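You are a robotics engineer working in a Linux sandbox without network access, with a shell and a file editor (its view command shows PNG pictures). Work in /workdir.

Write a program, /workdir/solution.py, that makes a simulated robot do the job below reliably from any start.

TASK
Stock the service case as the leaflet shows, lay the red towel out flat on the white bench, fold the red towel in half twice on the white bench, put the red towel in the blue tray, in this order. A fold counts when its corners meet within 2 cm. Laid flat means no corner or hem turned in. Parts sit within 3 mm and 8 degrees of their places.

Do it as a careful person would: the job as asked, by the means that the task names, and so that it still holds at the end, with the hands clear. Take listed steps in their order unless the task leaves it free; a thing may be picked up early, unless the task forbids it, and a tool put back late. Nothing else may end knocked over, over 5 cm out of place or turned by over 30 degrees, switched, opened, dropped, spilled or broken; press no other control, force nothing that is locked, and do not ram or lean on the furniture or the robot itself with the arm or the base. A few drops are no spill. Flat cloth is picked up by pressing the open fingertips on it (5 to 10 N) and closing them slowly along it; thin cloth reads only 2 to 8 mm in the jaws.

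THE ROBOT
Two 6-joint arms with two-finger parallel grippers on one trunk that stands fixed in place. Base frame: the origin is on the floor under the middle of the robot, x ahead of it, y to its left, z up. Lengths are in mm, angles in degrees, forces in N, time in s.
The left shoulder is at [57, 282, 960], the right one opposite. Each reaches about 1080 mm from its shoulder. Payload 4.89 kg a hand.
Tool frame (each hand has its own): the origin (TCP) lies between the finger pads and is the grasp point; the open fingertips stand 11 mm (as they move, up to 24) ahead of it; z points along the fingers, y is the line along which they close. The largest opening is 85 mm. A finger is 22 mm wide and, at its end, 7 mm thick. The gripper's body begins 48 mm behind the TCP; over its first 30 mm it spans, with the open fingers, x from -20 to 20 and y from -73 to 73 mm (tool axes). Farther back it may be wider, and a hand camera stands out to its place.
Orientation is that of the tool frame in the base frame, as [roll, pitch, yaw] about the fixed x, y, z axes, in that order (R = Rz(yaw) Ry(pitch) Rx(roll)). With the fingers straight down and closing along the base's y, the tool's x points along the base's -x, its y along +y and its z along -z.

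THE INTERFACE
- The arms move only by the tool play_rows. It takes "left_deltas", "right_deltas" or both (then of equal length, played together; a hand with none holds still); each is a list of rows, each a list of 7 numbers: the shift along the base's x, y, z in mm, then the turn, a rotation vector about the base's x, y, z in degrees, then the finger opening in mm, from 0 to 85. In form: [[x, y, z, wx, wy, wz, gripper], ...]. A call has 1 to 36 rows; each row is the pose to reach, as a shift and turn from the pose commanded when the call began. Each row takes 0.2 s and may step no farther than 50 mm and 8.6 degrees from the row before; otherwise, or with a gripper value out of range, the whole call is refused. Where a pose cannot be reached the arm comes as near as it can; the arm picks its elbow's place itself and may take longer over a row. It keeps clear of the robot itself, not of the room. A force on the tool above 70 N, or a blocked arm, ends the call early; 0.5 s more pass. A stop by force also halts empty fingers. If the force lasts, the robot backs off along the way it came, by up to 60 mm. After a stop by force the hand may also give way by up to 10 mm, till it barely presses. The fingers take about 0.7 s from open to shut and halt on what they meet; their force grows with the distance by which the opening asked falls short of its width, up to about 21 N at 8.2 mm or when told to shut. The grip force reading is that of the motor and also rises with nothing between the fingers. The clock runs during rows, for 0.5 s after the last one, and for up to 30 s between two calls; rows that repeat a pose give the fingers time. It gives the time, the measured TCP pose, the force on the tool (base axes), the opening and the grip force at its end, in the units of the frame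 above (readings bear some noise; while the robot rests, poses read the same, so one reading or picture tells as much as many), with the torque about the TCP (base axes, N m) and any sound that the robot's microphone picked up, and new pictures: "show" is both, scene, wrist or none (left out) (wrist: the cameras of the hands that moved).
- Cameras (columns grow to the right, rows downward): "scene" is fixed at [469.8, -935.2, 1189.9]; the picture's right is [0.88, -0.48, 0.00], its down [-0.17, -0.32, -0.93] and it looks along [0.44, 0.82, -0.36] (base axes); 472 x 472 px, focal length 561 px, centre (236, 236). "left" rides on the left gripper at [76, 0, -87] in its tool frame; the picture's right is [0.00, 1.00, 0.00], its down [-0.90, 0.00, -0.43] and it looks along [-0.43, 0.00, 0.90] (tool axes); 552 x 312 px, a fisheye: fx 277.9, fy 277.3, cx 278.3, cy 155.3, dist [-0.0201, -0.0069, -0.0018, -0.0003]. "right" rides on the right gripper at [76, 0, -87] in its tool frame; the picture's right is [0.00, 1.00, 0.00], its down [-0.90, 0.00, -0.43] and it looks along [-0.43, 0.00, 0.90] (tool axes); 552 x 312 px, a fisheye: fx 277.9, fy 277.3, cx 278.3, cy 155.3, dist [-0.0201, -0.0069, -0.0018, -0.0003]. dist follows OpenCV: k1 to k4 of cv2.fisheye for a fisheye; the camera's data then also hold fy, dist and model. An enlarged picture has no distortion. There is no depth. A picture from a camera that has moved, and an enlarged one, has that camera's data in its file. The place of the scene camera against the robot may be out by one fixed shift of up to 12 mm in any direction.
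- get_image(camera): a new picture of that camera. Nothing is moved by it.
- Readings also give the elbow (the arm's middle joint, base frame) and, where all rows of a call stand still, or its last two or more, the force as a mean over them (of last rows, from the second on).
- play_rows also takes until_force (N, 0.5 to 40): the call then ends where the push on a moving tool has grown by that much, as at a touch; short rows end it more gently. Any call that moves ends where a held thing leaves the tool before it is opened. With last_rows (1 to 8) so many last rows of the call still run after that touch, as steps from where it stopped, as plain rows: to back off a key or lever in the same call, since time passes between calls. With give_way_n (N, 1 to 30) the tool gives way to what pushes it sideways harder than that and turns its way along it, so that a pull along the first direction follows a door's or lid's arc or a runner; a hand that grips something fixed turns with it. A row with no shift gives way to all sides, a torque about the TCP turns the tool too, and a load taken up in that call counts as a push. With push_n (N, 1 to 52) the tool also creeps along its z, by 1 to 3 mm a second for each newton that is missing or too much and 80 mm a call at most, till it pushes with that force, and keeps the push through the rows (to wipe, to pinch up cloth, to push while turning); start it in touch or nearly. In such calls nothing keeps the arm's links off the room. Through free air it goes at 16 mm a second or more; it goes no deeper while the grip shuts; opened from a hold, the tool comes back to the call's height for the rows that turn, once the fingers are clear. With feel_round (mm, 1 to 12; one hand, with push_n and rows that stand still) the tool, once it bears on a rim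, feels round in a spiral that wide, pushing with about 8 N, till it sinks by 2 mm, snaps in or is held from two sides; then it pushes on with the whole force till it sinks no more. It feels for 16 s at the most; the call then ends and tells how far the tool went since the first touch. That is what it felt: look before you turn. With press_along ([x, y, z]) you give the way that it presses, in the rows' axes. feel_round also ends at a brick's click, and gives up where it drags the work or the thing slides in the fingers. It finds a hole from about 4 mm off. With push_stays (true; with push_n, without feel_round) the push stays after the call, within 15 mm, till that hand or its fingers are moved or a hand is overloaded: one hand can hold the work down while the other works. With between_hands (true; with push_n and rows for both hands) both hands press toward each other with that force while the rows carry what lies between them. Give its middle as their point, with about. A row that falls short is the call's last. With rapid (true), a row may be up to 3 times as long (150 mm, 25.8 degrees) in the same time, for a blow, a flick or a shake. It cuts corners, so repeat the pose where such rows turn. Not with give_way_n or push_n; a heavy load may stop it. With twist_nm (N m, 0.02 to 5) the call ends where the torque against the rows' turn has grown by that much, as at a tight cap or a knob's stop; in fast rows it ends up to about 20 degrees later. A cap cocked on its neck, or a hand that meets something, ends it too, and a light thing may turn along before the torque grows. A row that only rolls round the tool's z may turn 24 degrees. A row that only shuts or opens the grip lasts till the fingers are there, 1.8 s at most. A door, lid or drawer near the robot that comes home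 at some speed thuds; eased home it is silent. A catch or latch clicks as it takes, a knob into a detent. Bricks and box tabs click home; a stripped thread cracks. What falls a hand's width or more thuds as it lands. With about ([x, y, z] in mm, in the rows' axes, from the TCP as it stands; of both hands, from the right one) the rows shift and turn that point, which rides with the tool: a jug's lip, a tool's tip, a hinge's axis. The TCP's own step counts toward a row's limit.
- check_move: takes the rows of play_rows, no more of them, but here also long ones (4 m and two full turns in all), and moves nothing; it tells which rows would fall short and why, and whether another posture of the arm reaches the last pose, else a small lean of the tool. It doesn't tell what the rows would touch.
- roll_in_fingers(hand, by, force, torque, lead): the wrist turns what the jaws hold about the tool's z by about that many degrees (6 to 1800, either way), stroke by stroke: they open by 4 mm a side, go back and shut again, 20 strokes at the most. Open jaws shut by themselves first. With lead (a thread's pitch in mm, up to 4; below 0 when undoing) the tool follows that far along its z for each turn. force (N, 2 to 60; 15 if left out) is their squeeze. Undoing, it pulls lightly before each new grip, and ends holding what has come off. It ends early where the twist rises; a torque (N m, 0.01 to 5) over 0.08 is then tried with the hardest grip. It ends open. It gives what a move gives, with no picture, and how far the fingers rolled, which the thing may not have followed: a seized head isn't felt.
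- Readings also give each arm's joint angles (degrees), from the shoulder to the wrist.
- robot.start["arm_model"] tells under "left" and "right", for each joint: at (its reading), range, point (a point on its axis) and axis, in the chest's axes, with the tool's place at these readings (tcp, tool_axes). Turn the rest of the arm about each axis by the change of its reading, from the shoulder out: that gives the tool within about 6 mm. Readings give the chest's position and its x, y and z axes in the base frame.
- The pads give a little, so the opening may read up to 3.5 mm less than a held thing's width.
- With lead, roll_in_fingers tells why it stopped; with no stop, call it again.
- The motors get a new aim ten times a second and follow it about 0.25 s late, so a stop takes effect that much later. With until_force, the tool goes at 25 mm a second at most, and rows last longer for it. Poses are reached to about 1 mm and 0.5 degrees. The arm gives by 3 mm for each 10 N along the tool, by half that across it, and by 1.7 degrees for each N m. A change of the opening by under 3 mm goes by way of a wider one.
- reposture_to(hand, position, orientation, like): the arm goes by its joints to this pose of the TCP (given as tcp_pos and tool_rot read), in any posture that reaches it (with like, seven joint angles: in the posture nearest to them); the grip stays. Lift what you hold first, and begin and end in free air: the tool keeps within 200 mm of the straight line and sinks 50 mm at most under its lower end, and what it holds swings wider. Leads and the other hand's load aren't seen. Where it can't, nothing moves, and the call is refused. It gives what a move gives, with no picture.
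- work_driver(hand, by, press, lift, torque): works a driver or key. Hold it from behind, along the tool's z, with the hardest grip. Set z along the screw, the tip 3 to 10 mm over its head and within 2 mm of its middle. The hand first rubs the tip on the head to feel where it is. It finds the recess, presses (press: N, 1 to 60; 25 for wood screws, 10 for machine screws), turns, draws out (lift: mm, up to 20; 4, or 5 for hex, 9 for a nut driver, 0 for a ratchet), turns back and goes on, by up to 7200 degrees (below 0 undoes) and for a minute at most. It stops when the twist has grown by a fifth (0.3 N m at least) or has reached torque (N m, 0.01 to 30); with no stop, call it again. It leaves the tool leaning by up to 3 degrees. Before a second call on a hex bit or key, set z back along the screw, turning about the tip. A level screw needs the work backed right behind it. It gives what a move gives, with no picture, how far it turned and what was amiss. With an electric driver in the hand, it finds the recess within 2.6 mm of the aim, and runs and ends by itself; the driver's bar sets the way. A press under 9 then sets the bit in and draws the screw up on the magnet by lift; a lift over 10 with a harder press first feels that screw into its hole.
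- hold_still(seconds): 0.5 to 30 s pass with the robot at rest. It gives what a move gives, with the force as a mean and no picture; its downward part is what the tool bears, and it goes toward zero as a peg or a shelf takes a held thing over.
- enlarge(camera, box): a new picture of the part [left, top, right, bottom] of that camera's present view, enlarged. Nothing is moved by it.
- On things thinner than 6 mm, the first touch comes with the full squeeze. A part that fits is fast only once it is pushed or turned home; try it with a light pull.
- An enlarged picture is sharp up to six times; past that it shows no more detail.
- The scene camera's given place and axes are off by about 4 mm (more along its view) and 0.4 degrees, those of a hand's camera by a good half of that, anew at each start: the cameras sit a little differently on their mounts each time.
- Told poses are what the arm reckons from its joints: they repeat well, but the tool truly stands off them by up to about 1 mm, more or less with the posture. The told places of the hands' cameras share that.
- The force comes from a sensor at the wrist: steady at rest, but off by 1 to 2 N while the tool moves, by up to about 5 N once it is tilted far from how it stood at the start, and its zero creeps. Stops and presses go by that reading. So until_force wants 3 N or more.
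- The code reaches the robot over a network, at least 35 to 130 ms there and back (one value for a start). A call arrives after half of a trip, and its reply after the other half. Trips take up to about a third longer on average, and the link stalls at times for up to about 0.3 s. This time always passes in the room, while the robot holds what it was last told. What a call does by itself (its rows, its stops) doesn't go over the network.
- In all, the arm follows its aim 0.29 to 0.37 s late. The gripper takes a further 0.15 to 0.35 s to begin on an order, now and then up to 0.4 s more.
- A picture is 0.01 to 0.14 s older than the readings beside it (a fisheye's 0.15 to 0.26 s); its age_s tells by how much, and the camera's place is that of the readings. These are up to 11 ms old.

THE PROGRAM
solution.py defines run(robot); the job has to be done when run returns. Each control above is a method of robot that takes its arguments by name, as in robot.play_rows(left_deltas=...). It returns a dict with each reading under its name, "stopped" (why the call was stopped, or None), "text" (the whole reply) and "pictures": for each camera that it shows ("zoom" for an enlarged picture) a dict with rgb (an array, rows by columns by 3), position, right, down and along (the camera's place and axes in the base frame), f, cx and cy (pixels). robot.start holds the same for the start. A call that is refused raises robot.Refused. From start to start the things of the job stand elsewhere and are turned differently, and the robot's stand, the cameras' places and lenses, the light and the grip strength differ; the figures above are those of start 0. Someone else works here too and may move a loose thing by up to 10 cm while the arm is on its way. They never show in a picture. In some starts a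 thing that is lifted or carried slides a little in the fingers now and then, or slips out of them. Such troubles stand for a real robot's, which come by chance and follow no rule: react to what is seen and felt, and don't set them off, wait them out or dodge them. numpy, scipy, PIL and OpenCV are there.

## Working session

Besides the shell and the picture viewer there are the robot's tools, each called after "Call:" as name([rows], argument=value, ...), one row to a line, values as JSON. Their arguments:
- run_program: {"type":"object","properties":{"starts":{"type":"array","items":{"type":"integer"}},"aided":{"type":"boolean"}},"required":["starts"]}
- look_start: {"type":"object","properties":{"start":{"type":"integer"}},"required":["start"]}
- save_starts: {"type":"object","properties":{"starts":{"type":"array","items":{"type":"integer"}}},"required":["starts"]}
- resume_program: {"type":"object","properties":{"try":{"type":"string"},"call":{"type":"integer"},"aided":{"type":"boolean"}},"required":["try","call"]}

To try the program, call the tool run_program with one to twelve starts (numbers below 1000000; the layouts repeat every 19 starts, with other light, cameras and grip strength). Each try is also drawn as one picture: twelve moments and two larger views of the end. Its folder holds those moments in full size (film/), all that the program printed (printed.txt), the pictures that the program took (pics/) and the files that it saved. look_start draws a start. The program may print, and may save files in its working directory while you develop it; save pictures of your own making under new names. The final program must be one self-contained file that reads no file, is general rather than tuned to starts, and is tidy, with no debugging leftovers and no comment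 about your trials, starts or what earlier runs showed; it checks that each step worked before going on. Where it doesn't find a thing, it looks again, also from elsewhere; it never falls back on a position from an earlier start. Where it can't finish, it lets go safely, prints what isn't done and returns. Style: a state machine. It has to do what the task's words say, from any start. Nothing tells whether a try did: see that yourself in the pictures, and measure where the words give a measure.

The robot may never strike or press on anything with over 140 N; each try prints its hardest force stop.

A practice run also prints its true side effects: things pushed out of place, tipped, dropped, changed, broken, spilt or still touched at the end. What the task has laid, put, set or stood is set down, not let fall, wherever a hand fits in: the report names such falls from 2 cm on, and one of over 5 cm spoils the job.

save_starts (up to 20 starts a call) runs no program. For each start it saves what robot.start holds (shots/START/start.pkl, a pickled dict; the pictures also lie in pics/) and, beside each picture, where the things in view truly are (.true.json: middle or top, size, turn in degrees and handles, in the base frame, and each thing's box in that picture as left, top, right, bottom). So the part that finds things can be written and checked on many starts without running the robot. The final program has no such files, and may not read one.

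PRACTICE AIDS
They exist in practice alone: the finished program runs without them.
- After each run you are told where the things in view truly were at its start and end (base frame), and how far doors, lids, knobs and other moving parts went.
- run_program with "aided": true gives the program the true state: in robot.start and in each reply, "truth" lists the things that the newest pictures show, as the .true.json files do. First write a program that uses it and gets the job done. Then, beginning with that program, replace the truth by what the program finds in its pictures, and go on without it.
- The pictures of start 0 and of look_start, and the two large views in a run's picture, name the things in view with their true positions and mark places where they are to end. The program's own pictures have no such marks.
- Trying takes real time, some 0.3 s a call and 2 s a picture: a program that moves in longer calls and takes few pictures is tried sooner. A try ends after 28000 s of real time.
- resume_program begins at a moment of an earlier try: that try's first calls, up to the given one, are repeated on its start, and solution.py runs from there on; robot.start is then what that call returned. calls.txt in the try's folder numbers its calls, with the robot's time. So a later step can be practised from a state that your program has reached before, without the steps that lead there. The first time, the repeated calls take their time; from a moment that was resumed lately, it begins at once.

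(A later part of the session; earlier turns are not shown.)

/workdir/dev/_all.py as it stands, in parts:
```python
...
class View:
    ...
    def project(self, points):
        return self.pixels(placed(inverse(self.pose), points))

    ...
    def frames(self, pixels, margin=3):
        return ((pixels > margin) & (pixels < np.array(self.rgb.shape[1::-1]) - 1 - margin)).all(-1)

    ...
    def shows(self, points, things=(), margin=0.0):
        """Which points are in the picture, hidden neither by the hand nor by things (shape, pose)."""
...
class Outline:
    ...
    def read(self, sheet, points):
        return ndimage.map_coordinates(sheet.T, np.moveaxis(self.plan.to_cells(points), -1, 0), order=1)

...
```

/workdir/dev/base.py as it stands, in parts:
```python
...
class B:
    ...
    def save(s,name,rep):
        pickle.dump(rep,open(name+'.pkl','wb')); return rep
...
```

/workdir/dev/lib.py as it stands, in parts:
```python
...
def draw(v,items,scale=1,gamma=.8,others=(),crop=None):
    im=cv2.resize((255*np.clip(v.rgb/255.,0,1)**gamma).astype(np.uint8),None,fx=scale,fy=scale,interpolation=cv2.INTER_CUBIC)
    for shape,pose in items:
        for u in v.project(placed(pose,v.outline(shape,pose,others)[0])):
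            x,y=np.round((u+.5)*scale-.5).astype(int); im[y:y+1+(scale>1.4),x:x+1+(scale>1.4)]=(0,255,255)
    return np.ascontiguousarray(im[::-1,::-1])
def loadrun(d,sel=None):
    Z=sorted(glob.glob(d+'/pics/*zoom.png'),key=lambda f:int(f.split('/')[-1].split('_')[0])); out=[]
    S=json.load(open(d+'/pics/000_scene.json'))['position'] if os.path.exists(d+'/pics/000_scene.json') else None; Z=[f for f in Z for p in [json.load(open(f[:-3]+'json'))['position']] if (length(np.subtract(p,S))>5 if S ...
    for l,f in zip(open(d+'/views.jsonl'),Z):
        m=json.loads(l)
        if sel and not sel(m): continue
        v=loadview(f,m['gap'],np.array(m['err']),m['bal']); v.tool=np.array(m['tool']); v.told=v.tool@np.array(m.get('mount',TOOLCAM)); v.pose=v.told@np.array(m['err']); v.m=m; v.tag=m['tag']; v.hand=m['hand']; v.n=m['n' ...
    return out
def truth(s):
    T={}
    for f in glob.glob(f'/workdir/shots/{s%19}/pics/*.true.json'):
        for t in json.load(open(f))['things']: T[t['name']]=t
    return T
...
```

```bash
cd /workdir && cat src/84_folding.py src/86_tray.py; ls dev; cat dev/mk.sh dev/res.sh dev/hook.py dev/lib.py dev/ed.py
```

```text
# ---------------------------------------------------------------- folding the towel

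OVERHANG = 18.0     # how far a hem is slid past the bench's edge to be taken
EDGE_GAP = 2.0      # between the bench's edge and the fingertips that take it
SCOOP_PITCH = 30.0


class Folder(TowelHands):
    """Moves that fold the towel and put it away. They take it by a hem that hangs over the bench's edge."""

    def __init__(self, rig, scene):
        super().__init__(rig, scene)
        self.open_side = 1    # where the corners of the twice folded towel lie: to the left (1) or right (-1)

    def bring_to_edge(self, outline, side, spots, overhang=OVERHANG):
        """Slides the towel until one side hangs over the bench's edge. Returns the new outline."""
        left, right = outline.corners[side], outline.corners[(side + 1) % 4]
        angle = wrapped(90 - bearing(left - right))
        depth = np.percentile((outline.middle - outline.hem(side)) @ heading(-angle), 50)
        self.slide(spots, -angle, outline.middle, np.array([self.edge - overhang + depth, outline.middle[1]]), angle)
        return self.look()

    def overhanging_hem(self, outline):
        """The ends of the hem that hangs over the edge, for each hand."""
        near = outline.points[np.abs(outline.points[:, 0] - self.edge) < 8]
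        if outline.points[:, 0].min() > self.edge - OVERHANG / 2:
            raise Trouble("the hem does not hang over the edge")
        ends = {}
        for hand, side in SIDE.items():
            y = side * (side * near[:, 1]).max()
            ends[hand] = np.array([outline.points[np.abs(outline.points[:, 1] - y) < 35, 0].min(), y])
        return ends

    def scoop(self, places, splay):
        """Takes the overhanging hem at these y, one finger coming up from below."""
        middle = np.mean(list(places.values()))
        for hand, y in places.items():
            self.holds[hand] = shift(y=y - middle) @ turn(z=-SIDE[hand] * splay) @ turn(y=90) @ turn(z=SIDE[hand] * 90)

        def lower_finger_at(hand, back, height, gap):
            tips = shift(self.edge - EDGE_GAP - back, middle, self.level + height) @ turn(y=SCOOP_PITCH) @ self.holds[hand]
            return tips @ shift(0, np.sign(tips[2, 1]) * gap / 2, -fingertip(gap))

        rig, gap = self.rig, 60
        rig.go({hand: [lower_finger_at(hand, 35, z, gap) for z in (60, -38)] for hand in places}, grip=gap)
        rig.go({hand: [lower_finger_at(hand, 0, z, gap) for z in (-38, -1)] for hand in places}, speed=50)
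        rig.play({hand: [(lower_finger_at(hand, 0, -1, g), g) for g in [*np.linspace(50, 0, 6), 0, 0, 0, 0, 0]]
                  for hand in places})
        if any(rig.gap(hand) < 0.5 for hand in places):
            self.slip_out()
            raise Trouble("the hem did not come between the fingers")
        return middle

    def slip_out(self, gap=22.0):
        """Lifts the upper finger and draws the lower one out from under the hem."""
        rig = self.rig
        tips = {hand: rig.pose(hand) @ shift(z=fingertip(0)) for hand in self.holds}
        rig.play({hand: [(pose @ shift(0, np.sign(pose[2, 1]) * g / 2, -fingertip(g)), g)
                         for g in (gap / 2, gap, gap, gap, gap)] for hand, pose in tips.items()})
        rig.go({hand: rig.pose(hand) @ shift(z=-45) for hand in tips}, speed=100)
        self.holds.clear()

    def bottom_corner(self, hand, expected):
        """Where a corner of the part that already lies on the bench is."""
        middle = np.append(expected, self.level + 2)
        plan = Plan(middle, 60.0, middle[2], 1.0)
        patches = plan.patches(plan.cover([self.rig.look_at(hand, middle, 70)], "red"), 25)
        if not patches:
            raise Trouble("the lower corner of the fold is not to be seen")
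        points = np.vstack(patches)
        return points[(points @ (-1, SIDE[hand])).argmax()]

    def fold(self, outline, depth):
        """Lifts the towel by its overhanging hem, lays half of it down and brings the hem back over that half."""
        ends = self.overhanging_hem(outline)
        width = ends["left"][1] - ends["right"][1]
        y = self.scoop({hand: end[1] - SIDE[hand] * 17 for hand, end in ends.items()}, 15)
        start = self.edge + 60
        self.carry([(self.edge + 12, y, 50, 35, 0), (self.edge + 100, y, 0.55 * depth, 70, 0),
                    (self.edge + 160, y, depth + 12, 85, 0), (start - 45, y, depth, 85, 0)], rest=4)
        self.carry([(start + 25, y, depth - 36, 85, 0), (start + depth / 2 + 35, y, depth / 2 - 30, 85, 0),
                    (start + depth / 4 + 8, y, depth / 4, 60, 0)], speed=70, rest=1)
        in_jaws = {hand: np.clip(self.edge - EDGE_GAP - end[0], OVERHANG - EDGE_GAP - 3, 30) for hand, end in ends.items()}
        corners = {hand: self.bottom_corner(hand, (start - 20, y + side * width / 2)) for hand, side in SIDE.items()}
        for short, height in ((18, 26), (6, 18), (0, 13)):
            left, right = (corners[hand] + (in_jaws[hand] + short, 0) for hand in HANDS)
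            log("fold", left, right)
            self.carry([(*(left + right) / 2, height, 48, bearing(left - right) - 90)], speed=60, rest=1)
            if short:
                # The lower half may be drawn along as the fold closes.
                for hand, corner in corners.items():
                    corner[0] = min(corner[0], self.bottom_corner(hand, corner)[0])
        self.slip_out()

    def near_hem_to_edge(self, outline):
        right, _, _, left = outline.corners
        across = unit(left - right)
        ahead = 48 * heading(bearing(across) - 90)
        return self.bring_to_edge(outline, 3, {"left": left + ahead - 58 * across, "right": right + ahead + 58 * across})

    def side_hem_to_edge(self, outline, side, overhang=OVERHANG):
        """Turns the towel until its left (1) or right (-1) hem hangs over the edge."""
        spots = {hand: outline.middle + SIDE[hand] * (outline.width / 2 - 42) * heading(outline.yaw + 90) for hand in HANDS}
        return self.bring_to_edge(outline, 1 + side, spots, overhang)

    def lay_afresh(self, outline):
        """Lifts the towel by its near hem, so that the far corners fall open, and lays it down toward the robot."""
        depth = TOWEL_SIDES[int(outline.sides[3] < TOWEL_SIDES.mean())]
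        ends = self.overhanging_hem(self.near_hem_to_edge(outline))
        y = self.scoop({hand: end[1] - SIDE[hand] * 17 for hand, end in ends.items()}, 15)
        far, lane = self.edge + 12 + depth, self.scene.lane
        self.carry([(self.edge + 12, y, 50, 35, 0), (self.edge + 100, y, 0.55 * depth, 70, 0),
                    (self.edge + 160, y, depth + 12, 70, 0), (far + 25, lane, depth - 5, 40, 0)], rest=5)
        snap("hang")
        self.carry([(far - 40, lane, depth - 45, 45, 0), (far - depth / 2 - 10, lane, depth / 2 - 20, 55, 0),
                    (self.edge + 50, lane, 25, 48, 0), (self.edge + 28, lane, 9, 48, 0)], speed=70, rest=1)
        snap("laid")
        self.slip_out()
        self.scene.towel = np.array([far - depth / 2, lane])

    def fold_first(self, outline):
        self.fold(self.near_hem_to_edge(outline), outline.length)

    def fold_second(self, outline):
        """Turns the strip end-on to the edge, the nearer arm taking the far end, and folds it."""
        self.open_side = 1 if outline.middle[1] > 0 else -1
        self.fold(self.side_hem_to_edge(outline, -self.open_side), outline.width)

    def put_in_tray(self, outline):
        """Takes the folded towel by its longer open side and lays it in the tray, which stands near."""
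        side = 3 if outline.sides[3] > outline.sides[0] else 1 + self.open_side
        depth = outline.sides[[side - 1, (side + 1) % 4]].mean()
        hand = "left" if outline.middle[1] > 0 else "right"
        ends = self.overhanging_hem(self.bring_to_edge(outline, side, {hand: outline.middle}))
        y = self.scoop({hand: end[1] - SIDE[hand] * 20 for hand, end in ends.items()}, 15)
        tray = self.scene.tray
        yaw = wrapped(bearing(tray[:3, 1]), 180)

        def over_tray(ahead, height, pitch):
            return (*(tray[:2, 3] + ahead * heading(yaw)), height, pitch, yaw)

        self.carry([(self.edge + 12, y, 50, 35, 0), (self.edge + 70, y, depth + 45, 75, 0),
                    over_tray(depth / 2 - 5, depth + 45, 75)], rest=3); snap("over")
        self.carry([over_tray(depth / 2 - 5, depth - 5, 75), over_tray(5, 0.65 * depth, 60),
                    over_tray(30 - depth / 2, 0.3 * depth, 50), over_tray(20 - depth / 2, 15, 50)], speed=50); snap("down")
        self.slip_out(18)


# ---------------------------------------------------------------- the tray

class TrayMover:
    """Slides the tray out of the towel's way, within reach of both hands, and back to its place."""

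    def __init__(self, rig, scene):
        self.rig, self.scene = rig, scene
        self.home = None    # where the tray stood before it was first moved

    def sight(self):
        """Sees where the tray is now. Returns the picture."""
        rig, scene, middle = self.rig, self.scene, self.scene.tray[:3, 3]
        hand = "left" if middle[1] > 0 else "right"
        rig.park(other_hand(hand))
        goal = rig.raised(hand, tool_pose(middle - (120, 0, 0), 0, 12), BENCH_HEIGHT + 290)
        rig.travel({hand: goal}, BENCH_HEIGHT + 170, WIDE_OPEN)
        view = rig.look_at(hand, middle, 230)
        if not scene.find_tray([view]):
            scene.find_tray(scene.sweep())
            raise Trouble("the tray is not where it was")
        return view

    def choose_grasp(self, way):
        """A hand, and its pose on one of the short walls, that can follow the tray along this way."""
        wall = TRAY.pieces[0].half[0] - 2
        for lean, along, hand, end, facing in itertools.product(range(0, 41, 4), (0, 50), HANDS, (1, -1), (1, -1)):
            tips = (end * wall, -facing * along, 9 + PAD_HALF_WIDTH * np.sin(np.radians(lean)))
            grasp = tool_pose(tips, 90 * facing, lean) @ shift(z=-fingertip(4))
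            if all(self.rig.arm[hand].slack(pose @ grasp) > 3 for pose in way):
                log("tray grasp", lean, along, hand, end, facing)
                return hand, grasp
        raise Trouble("the tray is out of reach")

    def slide_to(self, goal):
        """Slides the tray from where it was just seen, passing nearer the robot than what stands beside it."""
        rig, tray = self.rig, self.scene.tray
        goal = goal @ turn(z=180 * (goal[:3, 0] @ tray[:3, 0] < 0))
        nearer, farther = sorted((tray, goal), key=lambda pose: pose[0, 3])
        way = [tray, shift(x=max(nearer[0, 3] - farther[0, 3], -140)) @ farther, goal]
        hand, grasp = self.choose_grasp(way)
        rig.park(other_hand(hand))
        rig.travel({hand: shift(z=32) @ tray @ grasp}, CLEAR_HEIGHT, 20.0)
        if rig.move({hand: tray @ grasp}, speed=25, until_force=8):
            raise Trouble("the fingers met the tray's rim")
        rig.set_grip([hand], 0)
        if not 0.8 < rig.gap(hand) < 9:
            raise Trouble("the tray's wall is not in the fingers")
        self.home = tray if self.home is None else self.home
        self.scene.tray = goal
        rig.move({hand: [shift(z=0.7) @ pose @ grasp for pose in way[1:]]}, speed=80, rest=1)
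        rig.set_grip([hand], 14)
        rig.go({hand: shift(z=50) @ rig.pose(hand)}, speed=100)
        self.sight()
        if length((self.scene.tray - goal)[:2, 3]) > 15:
            raise Trouble("the tray did not follow the hand")

    def holds_towel(self):
        """Looks whether the folded towel lies within the tray's walls."""
        view, tray = self.sight(), self.scene.tray
        plan = Plan(tray[:3, 3], 190.0, tray[2, 3] + 10)
        patches = plan.patches(plan.cover([view], "red"), 0.19 * TOWEL_SIDES.prod())
        if not patches:
            return False
        inside = placed(inverse(tray), np.pad(patches[0], ((0, 0), (0, 1))))[:, :2]
        log("in tray", inside.min(0), inside.max(0), cv2.contourArea(np.float32(inside)))
        return (np.abs(inside) < np.add(TRAY.pieces[0].half, 4)).all()


_all.py
aided1.py
base.py
cloth0.py
collect.py
e1.py
e10.py
e11.py
e12.py
e13.py
e2.py
e3.py
e4.py
e5.py
e6.py
e6lib.py
e7.py
e8.py
e9.py
ed.py
f1.py
final.py
final_v1.py
folds.py
fresh.py
hook.py
last.sh
layouts.py
lib.py
meas_case.py
meas_parts.py
mk.sh
mont.py
names.py
ps.sh
res.sh
resume.py
show.py
slides.py
snaps.py
t1.py
t10.py
t11.py
t12.py
t13.py
t14.py
t15.py
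t16.py
t17.py
t18.py
t19.py
t2.py
t3.py
t4.py
t5.py
t6.py
t7.py
t8.py
t9.py
tail.py
tl.sh
towel_only.py
zs.py
#!/bin/sh
cd /workdir; cat src/*.py dev/hook.py "$@" dev/tail.py > solution.py; python3 -c "import ast;ast.parse(open('solution.py').read())"
#!/bin/sh
# res.sh run call [state]
cd /workdir; echo "
def run(robot):
    job,state=resume_job(robot,'$1',$2,'$3' or None); job.run(state)" > /tmp/res.py; dev/mk.sh /tmp/res.py

# ---- development only: log every view
import pickle as _pk, json as _js
_LOG=open('views.jsonl','w'); _TAG=['']; _N=[0]
_look=Rig.look
def _logged(self,hand,box):
    v=_look(self,hand,box)
    import sys as _s
    f=_s._getframe(1); names=[]
    while f and len(names)<4:
        if not f.f_code.co_name.startswith(('<','look_at')): names.append(f.f_code.co_name)
        f=f.f_back
    v.n=_N[0]
    _LOG.write(_js.dumps(dict(n=_N[0],tag=_TAG[0],by=names,hand=hand,t=self.reading['time'],tool=v.tool.tolist(),gap=v.gap,mount=self.mount[hand].tolist(),err=self.mount_error[hand].tolist(),bal=list(self.balance[hand])))+'\n'); _LOG.flush(); _N[0]+=1
    return v
Rig.look=_logged

_play=Rig.play
def _checked(self,tracks,**o):
    r=_play(self,tracks,**o)
    if not o and (r or any(length((self.pose(h)-t[-1][0])[:3,3])>8 for h,t in tracks.items())):
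        print('SHORT',self.reading['time'],[l for l in self.reading['text'].split('\n') if len(l.split(':')[0])>20 and 'joints allow' not in l],r)
    return r
Rig.play=_checked

_RIG=[None]; _DBG=open('log.txt','w')
np.set_printoptions(precision=1,suppress=True,linewidth=200,legacy='1.25')
_init0=Rig.__init__
def _init1(self,robot): _init0(self,robot); _RIG[0]=self
Rig.__init__=_init1
def log(*a):
    print(_RIG[0].reading['time'] if _RIG[0] else 0,'v%d'%_N[0],*[round(float(x),2) if isinstance(x,(float,np.floating)) else x for x in a],file=_DBG,flush=True)
def snap(tag,box=(0,120,320,440)):
    r=_RIG[0].robot.enlarge(camera='scene',box=list(box))
    t=[t for t in r.get('truth',[]) if t['name']=='red towel']
    log(tag,t and (str(np.int_(t[0]['own_corners']).tolist()).replace(' ',''),t[0]['lies_open']),[_RIG[0].gap(h) for h in HANDS])

_T={}
class _Spy:
    def __init__(s,r): s._r=r; s.note(r.start)
    def note(s,rep):
        if isinstance(rep,dict):
            for t in rep.get('truth') or []: _T[t['name']]=t
        return rep
    def __getattr__(s,n):
        f=getattr(s._r,n)
        return f if n in('start','Refused') else (lambda **k: s.note(f(**k)))
_init2=Rig.__init__
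def _init3(self,robot): _init2(self,robot); self.robot=_Spy(robot)
Rig.__init__=_init3
def true_error(part,pose):
    t=_T.get(part.name)
    if not t: return ''
    return 'E%s tilt %.1f/%.1f yaw %.0f'%(placed(pose,(0,0,part.shape.height/2))-t['centre'],angle_between(pose[:3,2],UP),t.get('tilt',0),wrapped(bearing(pose[:3,0])-t['yaw'],180)*(part.period>0))
def report(): pass
def true_hold(part,tool):
    t=_T.get(part.name)
    return 'H%s'%placed(inverse(tool),t['centre']) if t else ''
def true_aim(part,pose,case,facing):
    t,c=_T.get(part.name),_T.get('service case')
    if not t or not c: return ''
    yaw=bearing(case[:3,0]); yaw+=wrapped(c['yaw']-yaw,90)
    seat=placed(shift(*c['centre'])@turn(z=yaw),part.seat)-placed(case,part.seat)
    mid=t['centre']-placed(pose,(0,0,part.shape.height/2))
    return '%.2f %.2f %.2f %.2f'%(*placed(inverse(facing),seat)[:2],*placed(inverse(facing),mid)[:2])
_C=[0]; _STATES={}
_sg=_Spy.__getattr__
def _counted(s,n):
    if n not in('start','Refused'): _C[0]+=1
    return _sg(s,n)
_Spy.__getattr__=_counted
_note=_Spy.note
def _moved(s,rep):
    if isinstance(rep,dict) and _RIG[0] and min(_RIG[0].grip.values())>0:
        for t in rep.get('truth') or []:
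            o=_T.get(t['name'])
            if o and 'centre' in t and 'centre' in o and abs(t['centre'][2]-o['centre'][2])<3 and length(np.subtract(t['centre'],o['centre']))>20 and 'towel' not in t['name']: log('MOVED',t['name'],o['centre'],t['centre'])
    return _note(s,rep)
_Spy.note=_moved
def note_state(job,state):
    log('STATE',state.__name__,'call',_C[0]); sc=job.scene
    _STATES[_C[0]]=_pk.dumps(dict(state=state.__name__,scene={k:getattr(sc,k) for k in 'bench case tray edge towel lane'.split()},parts=[(p.pose,p.seated) for p in (*sc.parts,sc.stand)],
        rig={k:getattr(job.rig,k) for k in 'mount mount_error balance grip'.split()},start={k:v for k,v in job.rig.robot.start.items() if k!='pictures'} if not _START else _START,
        lens={h:{k:(v if k!='rgb' else v.shape) for k,v in job.rig.lens[h].items()} for h in HANDS},home=job.tray.home,progress=job.progress,sides=job.sides,holds=dict(sc.towel_holds),sp={k:getattr(job.spreader,k) for k in ('span','drop','twists')},open_side=getattr(job.folder,'open_side',1),outline=job.outline and {k:v for k,v in job.outline.__dict__.items() if k not in('plan','shade','depth')}))
    _pk.dump(_STATES,open('states.pkl','wb'))
_START={}
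def resume_job(robot,run,call,state=None):
    import glob
    S=_pk.loads(_pk.load(open(glob.glob('/workdir/runs/'+run+'*/states.pkl')[0],'rb'))[call]); now=dict(robot.start); _START.update(S['start']); _C[0]=call
    robot.start.update(S['start']); robot.start['pictures']={h:dict(l,rgb=np.full(l['rgb'],128,np.uint8)) for h,l in S['lens'].items()}
    job=Job(robot); job.rig.__dict__.update(S['rig']); job.rig.reading=now; sc=job.scene; sc.__dict__.update(S['scene']); job.tray.home=S['home']
    for p,(a,b) in zip((*sc.parts,sc.stand),S['parts']): p.pose,p.seated=a,b
    job.folder.open_side=S['open_side']; job.progress,job.sides=S['progress'],S['sides']; sc.towel_holds.update(S['holds']); job.spreader.__dict__.update(S['sp'])
    if S['outline']: job.outline=Outline.__new__(Outline); job.outline.__dict__.update(S['outline'])
    return job,getattr(job,state or S['state'])
import glob,json,sys,os,pickle
sys.path.insert(0,'/workdir/dev')
exec(compile(''.join(open(f).read() for f in sorted(glob.glob('/workdir/src/*.py'))),'/workdir/dev/_all.py','exec'))
open('/workdir/dev/_all.py','w').write(''.join(open(f).read() for f in sorted(glob.glob('/workdir/src/*.py'))))
from PIL import Image
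from mont import mont
np.set_printoptions(precision=2,suppress=True,linewidth=170)
TOOLCAM=shift(76,0,-87); TOOLCAM[:3,:3]=np.array([[0,1,0],[-.9026,0,-.4305],[-.4305,0,.9026]]).T
def loadview(f,gap=85,mount=np.eye(4),balance=(1,1,1)):
    c=json.load(open(f[:-3]+'json')); c['rgb']=np.array(Image.open(f).convert('RGB'))
    v=View(c,None,camera_pose(c)@inverse(TOOLCAM),gap,TOOLCAM,mount,balance); v.file=f; return v
def draw(v,items,scale=1,gamma=.8,others=(),crop=None):
    im=cv2.resize((255*np.clip(v.rgb/255.,0,1)**gamma).astype(np.uint8),None,fx=scale,fy=scale,interpolation=cv2.INTER_CUBIC)
    for shape,pose in items:
        for u in v.project(placed(pose,v.outline(shape,pose,others)[0])):
            x,y=np.round((u+.5)*scale-.5).astype(int); im[y:y+1+(scale>1.4),x:x+1+(scale>1.4)]=(0,255,255)
    return np.ascontiguousarray(im[::-1,::-1])
def loadrun(d,sel=None):
    Z=sorted(glob.glob(d+'/pics/*zoom.png'),key=lambda f:int(f.split('/')[-1].split('_')[0])); out=[]
    S=json.load(open(d+'/pics/000_scene.json'))['position'] if os.path.exists(d+'/pics/000_scene.json') else None; Z=[f for f in Z for p in [json.load(open(f[:-3]+'json'))['position']] if (length(np.subtract(p,S))>5 if S else p[1]>-800)]; Z=Z[len(Z)-len(open(d+'/views.jsonl').readlines()):]
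    for l,f in zip(open(d+'/views.jsonl'),Z):
        m=json.loads(l)
        if sel and not sel(m): continue
        v=loadview(f,m['gap'],np.array(m['err']),m['bal']); v.tool=np.array(m['tool']); v.told=v.tool@np.array(m.get('mount',TOOLCAM)); v.pose=v.told@np.array(m['err']); v.m=m; v.tag=m['tag']; v.hand=m['hand']; v.n=m['n']; out.append(v)
    return out
def truth(s):
    T={}
    for f in glob.glob(f'/workdir/shots/{s%19}/pics/*.true.json'):
        for t in json.load(open(f))['things']: T[t['name']]=t
    return T
def tpose(t): return shift(*(t.get('centre') or t['top'])[:2],740)@turn(z=t['yaw'])

def log(*a): print(*[round(float(x),2) if isinstance(x,(float,np.floating)) else x for x in a])
def true_error(*a): return ''
def true_hold(*a): return ''
def survey(d):
    """Scene and survey views of a logged run."""
    d=glob.glob('runs/'+d+'*')[0]; M=[json.loads(l) for l in open(d+'/views.jsonl')]
    V=loadrun(d,lambda m:m['n']<36); S=V[:24]; b=find_bench(S); sc=Scene(None); ex=[]
    for h in HANDS:
        C=[v for v in V[24:] if v.hand==h]; E,x=calibrate(b,C[0::2],C[1::2]); ex.append(x)
        for v in S:
            if v.hand==h: v.pose=v.told@E
    sc.bench=shift(x=np.mean(ex))@b; sc.edge=sc.bench[0,3]-345
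    return sc,S
def edit(p,*pairs):
    p='/workdir/'+p; s=open(p).read()
    for a,b in pairs:
        if isinstance(a,tuple): i=s.index(a[0]); a=s[i:s.index(a[1],i) if a[1] else None]
        assert s.count(a)==1,(p,a)
        s=s.replace(a,b)
    open(p,'w').write(s)
```

```bash
cd /workdir && ls runs/056_start63 && grep -n -B14 -A30 "TROUBLE" runs/056_start63/log.txt | head -90; echo ------; grep -n -B14 -A20 "TROUBLE" runs/056_start62/log.txt | head -60
```

```text
calls.txt
film
film.png
log.txt
pics
printed.txt
solution.py
states.pkl
views.jsonl
120-269.5 v96 case 0.83 [ 0.3  0.3 -0.4] 739.01
121-272.1 v97 hold 0.88 E[-0.   0.5 -0.4] tilt 0.1/0.0 yaw -0 H[ 1.8 -0.5 21. ]
122-272.1 v98 case 0.72 [ 0.1 -0.2 -0.2] 738.77
123-272.1 v98 aim small tape roll 0.05 -0.40 -0.13 -0.53
124-273.6 v98 peck [0.6 0. ] [0.  0.1]
125-277.3 v98   down 0.72
126-277.3 v98   in [0.8 0.2]
127-284.0 v99 case 0.8 [-0.1  0.2 -0.1] 738.66
128-284.0 v100 seated small tape roll 0.79 [ 0.9 -0.3] -6.42 E[-0.2  0.6 -0.8] tilt 0.0/0.0 yaw -0
129-284.0 v100 STATE take_part call 217
130-284.0 v100 grasp idler spring right 16 24 9.47 7.59
131-289.1 v101 sight 0.5 [ 1.6 -0.1] E[ 2.   0.3 -1.6] tilt 0.0/0.0 yaw 0
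132-293.8 v102 sight 0.35 [ 0.  -0.2] E[ 2.   0.1 -1.6] tilt 0.0/0.0 yaw 0
133-295.8 v103 hold 0.77 E[ 2.2 -0.3 -1.6] tilt 0.4/0.0 yaw 0 H[ 5.3  0.3 26.8]
134:297.5 v103 TROUBLE the idler spring is not in the fingers
135-297.5 v103 trouble ('[[733,397,741],[716,263,745],[772,313,771],[815,507,741]]', 0.25) [85.2, 3.6]
136-297.5 v103 STATE put_part_back call 228
137-297.5 v103 STATE survey call 228
138-313.6 v127 case 0.57 (array([ 966.2, -348. ]), 90.18845558057095)
139-313.6 v127 tray 0.74 (array([1094.9,  399. ]), 61)
140-313.6 v127 found spring stand 0.64 [ 654.8 -374.5]
141-313.6 v127 found idler spring 0.18 False
142-313.6 v127 found flanged idler 0.83 [729.8 -61.4]
143:313.6 v127 TROUBLE not found: idler spring
144-313.6 v127 trouble ('[[733,397,741],[716,263,745],[772,313,771],[815,507,741]]', 0.25) [85.2, 85.2]
145-313.6 v127 STATE survey call 259
146-341.4 v151 case 0.25 (array([1170.6, -377. ]), 6.251142906402578)
147-341.4 v151 tray 0.75 (array([1095.5,  399. ]), 61)
148-341.4 v151 found spring stand 0.72 [ 654.8 -374.7]
149-341.4 v151 found idler spring 0.18 False
150-341.4 v151 found flanged idler 0.72 [729.9 -61.2]
151:341.4 v151 TROUBLE not found: case, idler spring
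152-341.4 v151 trouble ('[[733,397,741],[716,263,745],[772,313,771],[815,507,741]]', 0.25) [85.2, 85.2]
153-341.4 v151 STATE survey call 290
154-370.8 v175 case 0.6 (array([ 966.3, -348.5]), 90.22983171288517)
155-370.8 v175 tray 0.74 (array([1095.3,  399. ]), 61)
156-370.8 v175 found spring stand 0.62 [ 655.2 -374.3]
157-370.8 v175 found idler spring 0.18 False
158-370.8 v175 found flanged idler 0.82 [730.2 -61.3]
159:370.8 v175 TROUBLE not found: idler spring
160-370.8 v175 trouble ('[[733,397,741],[716,263,745],[772,313,771],[815,507,741]]', 0.25) [85.2, 85.2]
161-370.8 v175 STATE survey call 321
162-398.2 v199 case 0.41 (array([ 966. , -342.2]), 90.11162447855406)
163-398.2 v199 tray 0.72 (array([1096.1,  401.4]), 61)
164-398.2 v199 found spring stand 0.6 [ 655.2 -374.5]
165-398.2 v199 found idler spring 0.18 False
166-398.2 v199 found flanged idler 0.84 [730.  -60.9]
167:398.2 v199 TROUBLE not found: case, idler spring
168-398.2 v199 trouble ('[[733,397,741],[716,263,745],[772,313,771],[815,507,741]]', 0.25) [85.2, 85.2]
169-398.2 v199 STATE survey call 352
170-426.1 v223 case 0.58 (array([ 966.5, -348.9]), 90.23320689776129)
171-426.1 v223 tray 0.73 (array([1095.9,  399. ]), 61)
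172-426.1 v223 found spring stand 0.64 [ 654.9 -375. ]
173-426.1 v223 found idler spring 0.18 False
174-426.1 v223 found flanged idler 0.75 [729.9 -61.2]
175:426.1 v223 TROUBLE not found: idler spring
176-426.1 v223 trouble ('[[733,397,741],[716,263,745],[772,313,771],[815,507,741]]', 0.25) [85.2, 85.2]
177-426.1 v223 STATE survey call 383
178-453.8 v247 case 0.27 (array([1148.9, -342.2]), 92.19136634199847)
179-453.8 v247 tray 0.75 (array([1095.4,  398.7]), 61)
180-453.8 v247 found spring stand 0.72 [ 654.7 -374.3]
181-453.8 v247 found idler spring 0.18 False
182-453.8 v247 found flanged idler 0.7 [729.7 -61.2]
183:453.8 v247 TROUBLE not found: case, idler spring
184-453.8 v247 trouble ('[[733,397,741],[716,263,745],[772,313,771],[815,507,741]]', 0.25) [85.2, 85.2]
185-453.8 v247 STATE survey call 414
186-481.8 v271 case 0.41 (array([ 966.1, -342.4]), 90.24078026945554)
187-481.8 v271 tray 0.71 (array([1094.7,  398.5]), 61)
188-481.8 v271 found spring stand 0.6 [ 655.2 -375.6]
189-481.8 v271 found idler spring 0.18 False
190-481.8 v271 found flanged idler 0.79 [730.1 -60.8]
191:481.8 v271 TROUBLE not found: case, idler spring
192-481.8 v271 trouble ('[[733,397,741],[716,263,745],[772,313,771],[815,507,741]]', 0.25) [85.2, 85.2]
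193-481.8 v271 STATE survey call 445
194-511.2 v295 case 0.6 (array([ 966.4, -348.8]), 90.23299257134771)
195-511.2 v295 tray 0.73 (array([1095.6,  399.1]), -118)
196-511.2 v295 found spring stand 0.69 [ 655.2 -374.7]
197-511.2 v295 found idler spring 0.18 False
198-511.2 v295 found flanged idler 0.78 [730.3 -61.1]
199:511.2 v295 TROUBLE not found: idler spring
200-511.2 v295 trouble ('[[733,397,741],[716,263,745],[772,313,771],[815,507,741]]', 0.25) [85.2, 85.2]
201-511.2 v295 STATE survey call 476
202-539.5 v319 case 0.28 (array([1149.1, -340.9]), 93.45734463881189)
203-539.5 v319 tray 0.71 (array([1096.2,  398.5]), 61)
204-539.5 v319 found spring stand 0.71 [ 655.2 -374.7]
205-539.5 v319 found idler spring 0.18 False
206-539.5 v319 found flanged idler 0.75 [730.  -61.2]
207:539.5 v319 TROUBLE not found: case, idler spring
208-539.5 v319 trouble ('[[733,397,741],[716,263,745],[772,313,771],[815,507,741]]', 0.25) [85.2, 85.2]
209-539.5 v319 STATE survey call 507
------
154-363.1 v131 case 0.86 [0.2 0.  0.6] 739.71
155-365.9 v132 hold 0.86 E[ 1.2 -0.4 -1.5] tilt 0.4/0.0 yaw -0 H[ 0.2 -0.4 16.5]
156-365.9 v133 case 0.86 [-0.2 -0.  -0.4] 739.31
157-365.9 v133 aim idler spring 0.60 -0.09 -1.18 -0.51
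158-367.7 v133 peck [0.6 0. ] [ 0.6 -0.1]
159-372.6 v133   down -0.3
160-372.6 v133   in [1.1 0.1]
161-379.9 v134 case 0.85 [ 0.  -0.2  0.4] 739.75
162-379.9 v135 seated idler spring 0.68 [0.1 0.4] 3.02 E[-0.1 -0.6 -0.5] tilt 0.0/0.0 yaw -0
163-379.9 v135 STATE take_part call 282
164-379.9 v135 grasp flanged idler right 0 1.5 9.44 9.03
165-384.3 v136 sight 0.97 [-0.4 -0.2] E[-0.4 -0.1 -0.2] tilt 0.0/0.0 yaw 0
166-387.2 v137 sight 0.96 [0.1 0.2] E[-0.2  0.1 -0.2] tilt 0.0/0.0 yaw -0
167-389.6 v138 hold 0.89 E[-0.2 -0.  -0.2] tilt 0.2/0.0 yaw 0 H[-0.1  0.  15.8]
168:391.4 v138 TROUBLE the flanged idler is not in the fingers
169-391.4 v138 trouble ('[[726,466,741],[698,340,741],[761,384,756],[822,563,741]]', 0.28) [85.1, 0.0]
170-391.4 v138 STATE put_part_back call 291
171-391.4 v138 STATE survey call 291
172-409.1 v162 case 0.59 (array([ 926.1, -223.3]), 3.985285241296418)
173-409.1 v162 tray 0.68 (array([1106.9,  451.8]), -83)
174-409.1 v162 found spring stand 0.73 [ 655.3 -274.8]
175-409.1 v162 found flanged idler 0.76 [ 653.9 -216.8]
176-425.9 v163 case 0.87 [ 0.1 -0.5 -0.1] 739.87
177-425.9 v163 STATE take_part call 324
178-425.9 v163 grasp flanged idler right 0 1.5 9.42 9.03
179-430.0 v164 sight 0.97 [ 0.1 -0.3] E[-0.  -0.2 -0.1] tilt 0.0/0.0 yaw 0
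180-432.7 v165 sight 0.96 [ 0. -0.] E[ 0.  -0.2 -0.1] tilt 0.0/0.0 yaw 0
181-434.9 v166 hold 0.88 E[ 0.  -0.4 -0.1] tilt 0.1/0.0 yaw 0 H[ 0.1  0.3 15.9]
182-436.7 v166 STATE seat_part call 332
183-439.6 v167 hold 0.91 E[-0.5  0.5  1.2] tilt 0.3/0.0 yaw 0 H[ 0.3  0.1 17.3]
184-439.6 v168 case 0.87 [ 0.4  0.1 -0.3] 739.59
185-442.5 v169 hold 0.9 E[0.  0.7 0.7] tilt 0.2/0.0 yaw 0 H[ 0.4 -0.4 16.9]
186-442.5 v170 case 0.89 [-0.1  0.   0. ] 739.63
187-442.5 v170 aim flanged idler 0.80 0.19 0.58 -0.42
188-444.3 v170 peck [0.6 0. ] [0.4 0.1]
```

```bash
cd /workdir && sed -n 215,232p runs/056_start63/calls.txt | cut -c1-260; head -5 runs/056_start63/printed.txt| cut -c1-400; echo; sed -n 284,293p runs/056_start62/calls.txt | cut -c1-260; head -5 runs/056_start62/printed.txt | cut -c1-400; echo; grep -h "not in the fingers\|leaves\|left the" runs/0[3-5]*/printed.txt | cut -c1-150 | sort | uniq -c; grep -l "not in the fingers" runs/0[2-5]*/printed.txt; grep -h "grasp idler spring" runs/0[3-5]*/log.txt | awk '{print $6,$7,$8}' | sort | uniq -c
```

```text
215 284.0 s play_rows
216 284.1 s enlarge
217 284.4 s enlarge
218 289.1 s play_rows
219 289.2 s enlarge
220 290.5 s play_rows
221 291.6 s play_rows
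222 292.7 s play_rows
223 293.8 s play_rows
224 293.9 s enlarge
225 295.8 s play_rows
226 295.9 s enlarge
227 297.5 s play_rows
228 297.6 s enlarge
229 300.7 s play_rows
230 300.8 s enlarge
231 300.9 s enlarge
232 300.9 s enlarge
take_part: the idler spring is not in the fingers
survey: not found: idler spring
survey: not found: case, idler spring
survey: not found: idler spring
survey: not found: case, idler spring

284 384.4 s enlarge
285 386.0 s play_rows
286 387.2 s play_rows
287 387.3 s enlarge
288 389.6 s play_rows
289 389.7 s enlarge
290 391.4 s play_rows
291 391.5 s enlarge
292 395.4 s play_rows
293 395.5 s enlarge
take_part: the flanged idler is not in the fingers
The job is done.

      1     raise Trouble("the towel is not in the fingers")
      1 <run_path>.Trouble: stopped in row 5 (left hand): the held thing left the tool; the commanded pose is now the measured one
      1 <run_path>.Trouble: stopped in row 6 (left hand): the held thing left the tool; the commanded pose is now the measured one
      1 <run_path>.Trouble: stopped in row 6 (right hand): the held thing left the tool; the commanded pose is now the measured one
      1 <run_path>.Trouble: stopped in row 8 (right hand): the held thing left the tool; the commanded pose is now the measured one
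      1 <run_path>.Trouble: the towel is not in the fingers
      1 CRASH Trouble('stopped in row 5 (right hand): the held thing left the tool; the commanded pose is now the measured one') [('run', 2213), ('run', 2208)
      1 SHORT 114.1 ['stopped in row 9 (left hand): the held thing left the tool; the commanded pose is now the measured one'] stopped in row 9 (left hand): t
      1 SHORT 137.9 ['stopped in row 8 (left hand): the held thing left the tool; the commanded pose is now the measured one'] stopped in row 8 (left hand): t
      1 SHORT 1489.2 ['stopped in row 3 (left hand): the held thing left the tool; the commanded pose is now the measured one'] stopped in row 3 (left hand): 
      1 SHORT 189.3 ['stopped in row 12 (left hand): the held thing left the tool; the commanded pose is now the measured one'] stopped in row 12 (left hand):
      1 SHORT 319.8 ['stopped in row 6 (left hand): the held thing left the tool; the commanded pose is now the measured one'] stopped in row 6 (left hand): t
      1 SHORT 331.8 ['stopped in row 5 (left hand): the held thing left the tool; the commanded pose is now the measured one'] stopped in row 5 (left hand): t
      1 SHORT 340.5 ['stopped in row 7 (right hand): the held thing left the tool; the commanded pose is now the measured one'] stopped in row 7 (right hand):
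      1 SHORT 350.5 ['stopped in row 5 (left hand): the held thing left the tool; the commanded pose is now the measured one'] stopped in row 5 (left hand): t
      1 SHORT 355.6 ['stopped in row 6 (right hand): the held thing left the tool; the commanded pose is now the measured one'] stopped in row 6 (right hand):
      1 SHORT 387.3 ['stopped in row 8 (right hand): the held thing left the tool; the commanded pose is now the measured one'] stopped in row 8 (right hand):
      1 SHORT 404.6 ['stopped in row 5 (left hand): the held thing left the tool; the commanded pose is now the measured one'] stopped in row 5 (left hand): t
      1 SHORT 471.9 ['stopped in row 8 (right hand): the held thing left the tool; the commanded pose is now the measured one'] stopped in row 8 (right hand):
      1 SHORT 501.8 ['stopped in row 1 (right hand): the held thing left the tool; the commanded pose is now the measured one'] stopped in row 1 (right hand):
      1 SHORT 596.6 ['stopped in row 5 (right hand): the held thing left the tool; the commanded pose is now the measured one'] stopped in row 5 (right hand):
      1 SHORT 639.4 ['stopped in row 8 (right hand): the held thing left the tool; the commanded pose is now the measured one'] stopped in row 8 (right hand):
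      1 SHORT 739.8 ['stopped in row 1 (right hand): the held thing left the tool; the commanded pose is now the measured one'] stopped in row 1 (right hand):
      1 spread_towel: stopped in row 3 (left hand): the held thing left the tool; the commanded pose is now the measured one
      2 spread_towel: stopped in row 8 (right hand): the held thing left the tool; the commanded pose is now the measured one
      9 spread_towel: the towel is not in the fingers
      1 stopped in row 5 (left hand): the held thing left the tool; the commanded pose is now the measured one
      1 stopped in row 7 (right hand): the held thing left the tool; the commanded pose is now the measured one
      1 take_far_corner: stopped in row 8 (left hand): the held thing left the tool; the commanded pose is now the measured one
      1 take_far_corner: stopped in row 9 (left hand): the held thing left the tool; the commanded pose is now the measured one
      6 take_far_corner: the towel is not in the fingers
      1 take_next_corner: stopped in row 12 (left hand): the held thing left the tool; the commanded pose is now the measured one
      1 take_next_corner: stopped in row 5 (left hand): the held thing left the tool; the commanded pose is now the measured one
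      9 take_next_corner: the towel is not in the fingers
      1 take_part: the flanged idler is not in the fingers
      1 take_part: the idler spring is not in the fingers
runs/032_start44/printed.txt
runs/034_start46/printed.txt
runs/034_start49/printed.txt
runs/034_start56/printed.txt
runs/035_start11/printed.txt
runs/035_start12/printed.txt
runs/035_start14/printed.txt
runs/035_start15/printed.txt
runs/035_start2/printed.txt
runs/035_start3/printed.txt
runs/035_start7/printed.txt
runs/036_start3/printed.txt
runs/038_start3/printed.txt
runs/042_start2/printed.txt
runs/043_start15/printed.txt
runs/043_start2/printed.txt
runs/056_start62/printed.txt
runs/056_start63/printed.txt
     14 right 0 14
      5 right 16 24
      5 right 8 14
```

```bash
cd /workdir && cat dev/mont.py dev/slides.py && cat > /tmp/a.py <<'E'
exec(open('dev/lib.py').read())
V=loadrun('runs/056_start63',lambda m:100<=m['n']<=102)
ims=[draw(v,[]) for v in V]
V=loadrun('runs/056_start63',lambda m:103<=m['n']<=126)
for v in V:
    p=v.project(np.array([[734,-271,747.]]))[0]
    if v.frames(p,40) and v.shows(np.array([[734,-271,747.]]))[0]:
        x,y=np.int_(p); im=np.uint8(np.clip(v.rgb,0,255))[max(y-100,0):y+100,max(x-100,0):x+100][::-1,::-1]; ims.append(cv2.resize(im,(400,400)))
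ims=[cv2.resize(i,(400,400)) for i in ims][:8]
while len(ims)%4: ims.append(ims[0]*0)
Image.fromarray(np.vstack([np.hstack(ims[i:i+4]) for i in range(0,len(ims),4)])).save('v/m.png')
E
python3 /tmp/a.py
```

```text
import sys
from PIL import Image, ImageDraw
def mont(files,out,cols=3,rot=0,scale=1,label=True):
    ims=[Image.open(f).convert('RGB').rotate(rot) if isinstance(f,str) else Image.fromarray(f) for f in files]
    ims=[i.resize((int(i.width*scale),int(i.height*scale)),Image.LANCZOS) for i in ims]
    w=max(i.width for i in ims);h=max(i.height for i in ims)
    W=Image.new('RGB',(w*min(cols,len(ims)),h*((len(ims)+cols-1)//cols)))
    for k,i in enumerate(ims):
        W.paste(i,(k%cols*w,k//cols*h))
        if label and isinstance(files[k],str): ImageDraw.Draw(W).text((k%cols*w+3,k//cols*h+3),'/'.join(files[k].split('/')[-3:]).replace('pics/',''),fill=(255,255,0))
    W.save(out)
if __name__=='__main__':
    import argparse
    p=argparse.ArgumentParser();p.add_argument('f',nargs='+');p.add_argument('-o',default='/workdir/v/m.png');p.add_argument('-c',type=int,default=3);p.add_argument('-r',type=int,default=0);p.add_argument('-s',type=float,default=1)
    a=p.parse_args();mont(a.f,a.o,a.c,a.r,a.s)
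import sys,re,glob,numpy as np
for f in sorted(glob.glob('runs/'+sys.argv[1]+'*/log.txt')):
    out=[];H=[];M=[];T=[]
    for l in open(f):
        w=l.split()
        if len(w)<3: continue
        if w[2]=='grasp': H=[];M=[];T=[]
        if w[2]=='hold' and 'H[' in l: H.append(np.array(l.split('H[')[1].strip(']\n').split(),float)); M.append(float(w[3])); T.append(float(l.split('/')[1].split()[0]))
        if w[2]=='seated' and H: out.append('%.1f/%.2f/%d'%(np.linalg.norm(np.array(H)-H[0],axis=1).max(),min(M)/M[0],max(T)))
    print(f[5:-8],*out)
```

View /workdir/v/m.png

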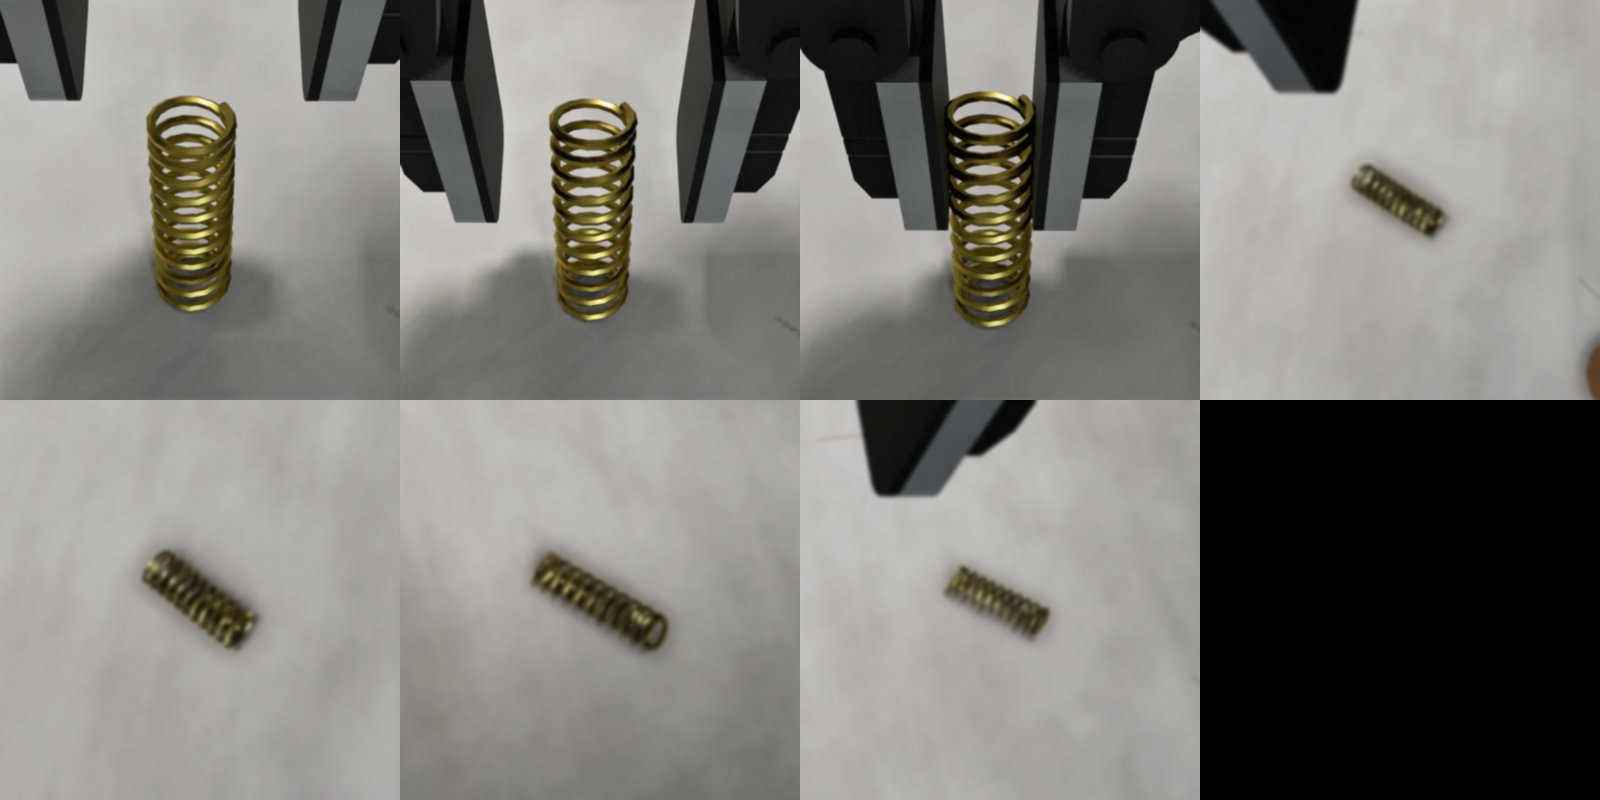

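```bash
cd /workdir && cat > /tmp/a.py <<'E'
exec(open('dev/lib.py').read())
ims=[]
for r in ('056_start63','056_start60'):
    V=loadrun('runs/'+r,lambda m:m['by'][0]=='sight' and 'pick' in m['by'])
    ims+=[cv2.resize(draw(v,[]),(260,300)) for v in V[0:12:2]]
Image.fromarray(np.vstack([np.hstack(ims[i:i+6]) for i in range(0,len(ims),6)])).save('v/m.png')
T=truth(6)
for k in ('belt carton','fuse carton','grease pot','idler spring'): print(T[k])
E
python3 /tmp/a.py; grep "found flanged" runs/056_start62/log.txt; cat dev/tail.py
```

```text
{'name': 'belt carton', 'centre': [715.0, -457.0, 775.0], 'size': [50.0, 22.0, 70.0], 'yaw': -79.0, 'tilt': 0, 'foot_top_z': [740.0, 810.0], 'box': [-24, 119, -1, 142]}
{'name': 'fuse carton', 'centre': [904.0, -62.0, 760.0], 'size': [36.0, 18.0, 40.0], 'yaw': 157.0, 'tilt': 0, 'foot_top_z': [740.0, 780.0], 'box': [93, 190, 113, 218]}
{'name': 'grease pot', 'centre': [818.0, -370.0, 758.0], 'size': [40.0, 40.0, 37.0], 'yaw': -28.0, 'tilt': 0, 'foot_top_z': [740.0, 777.0], 'box': [5, 154, 22, 176]}
{'name': 'idler spring', 'centre': [704.0, -318.0, 761.0], 'size': [15.0, 15.0, 42.0], 'yaw': -51.0, 'tilt': 0, 'foot_top_z': [740.0, 782.0], 'box': [3, 115, 17, 127]}
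31.4 v36 found flanged idler 0.7 [ 653.9 -215.9]
295.8 v116 found flanged idler 0.69 [ 654. -216.]
409.1 v162 found flanged idler 0.76 [ 653.9 -216.8]

_run=run
def run(robot):
    try: _run(robot)
    except Exception as e:
        import traceback
        print('CRASH',repr(e)[:200],[(f.name,f.lineno) for f in traceback.extract_tb(e.__traceback__)][-5:])
```

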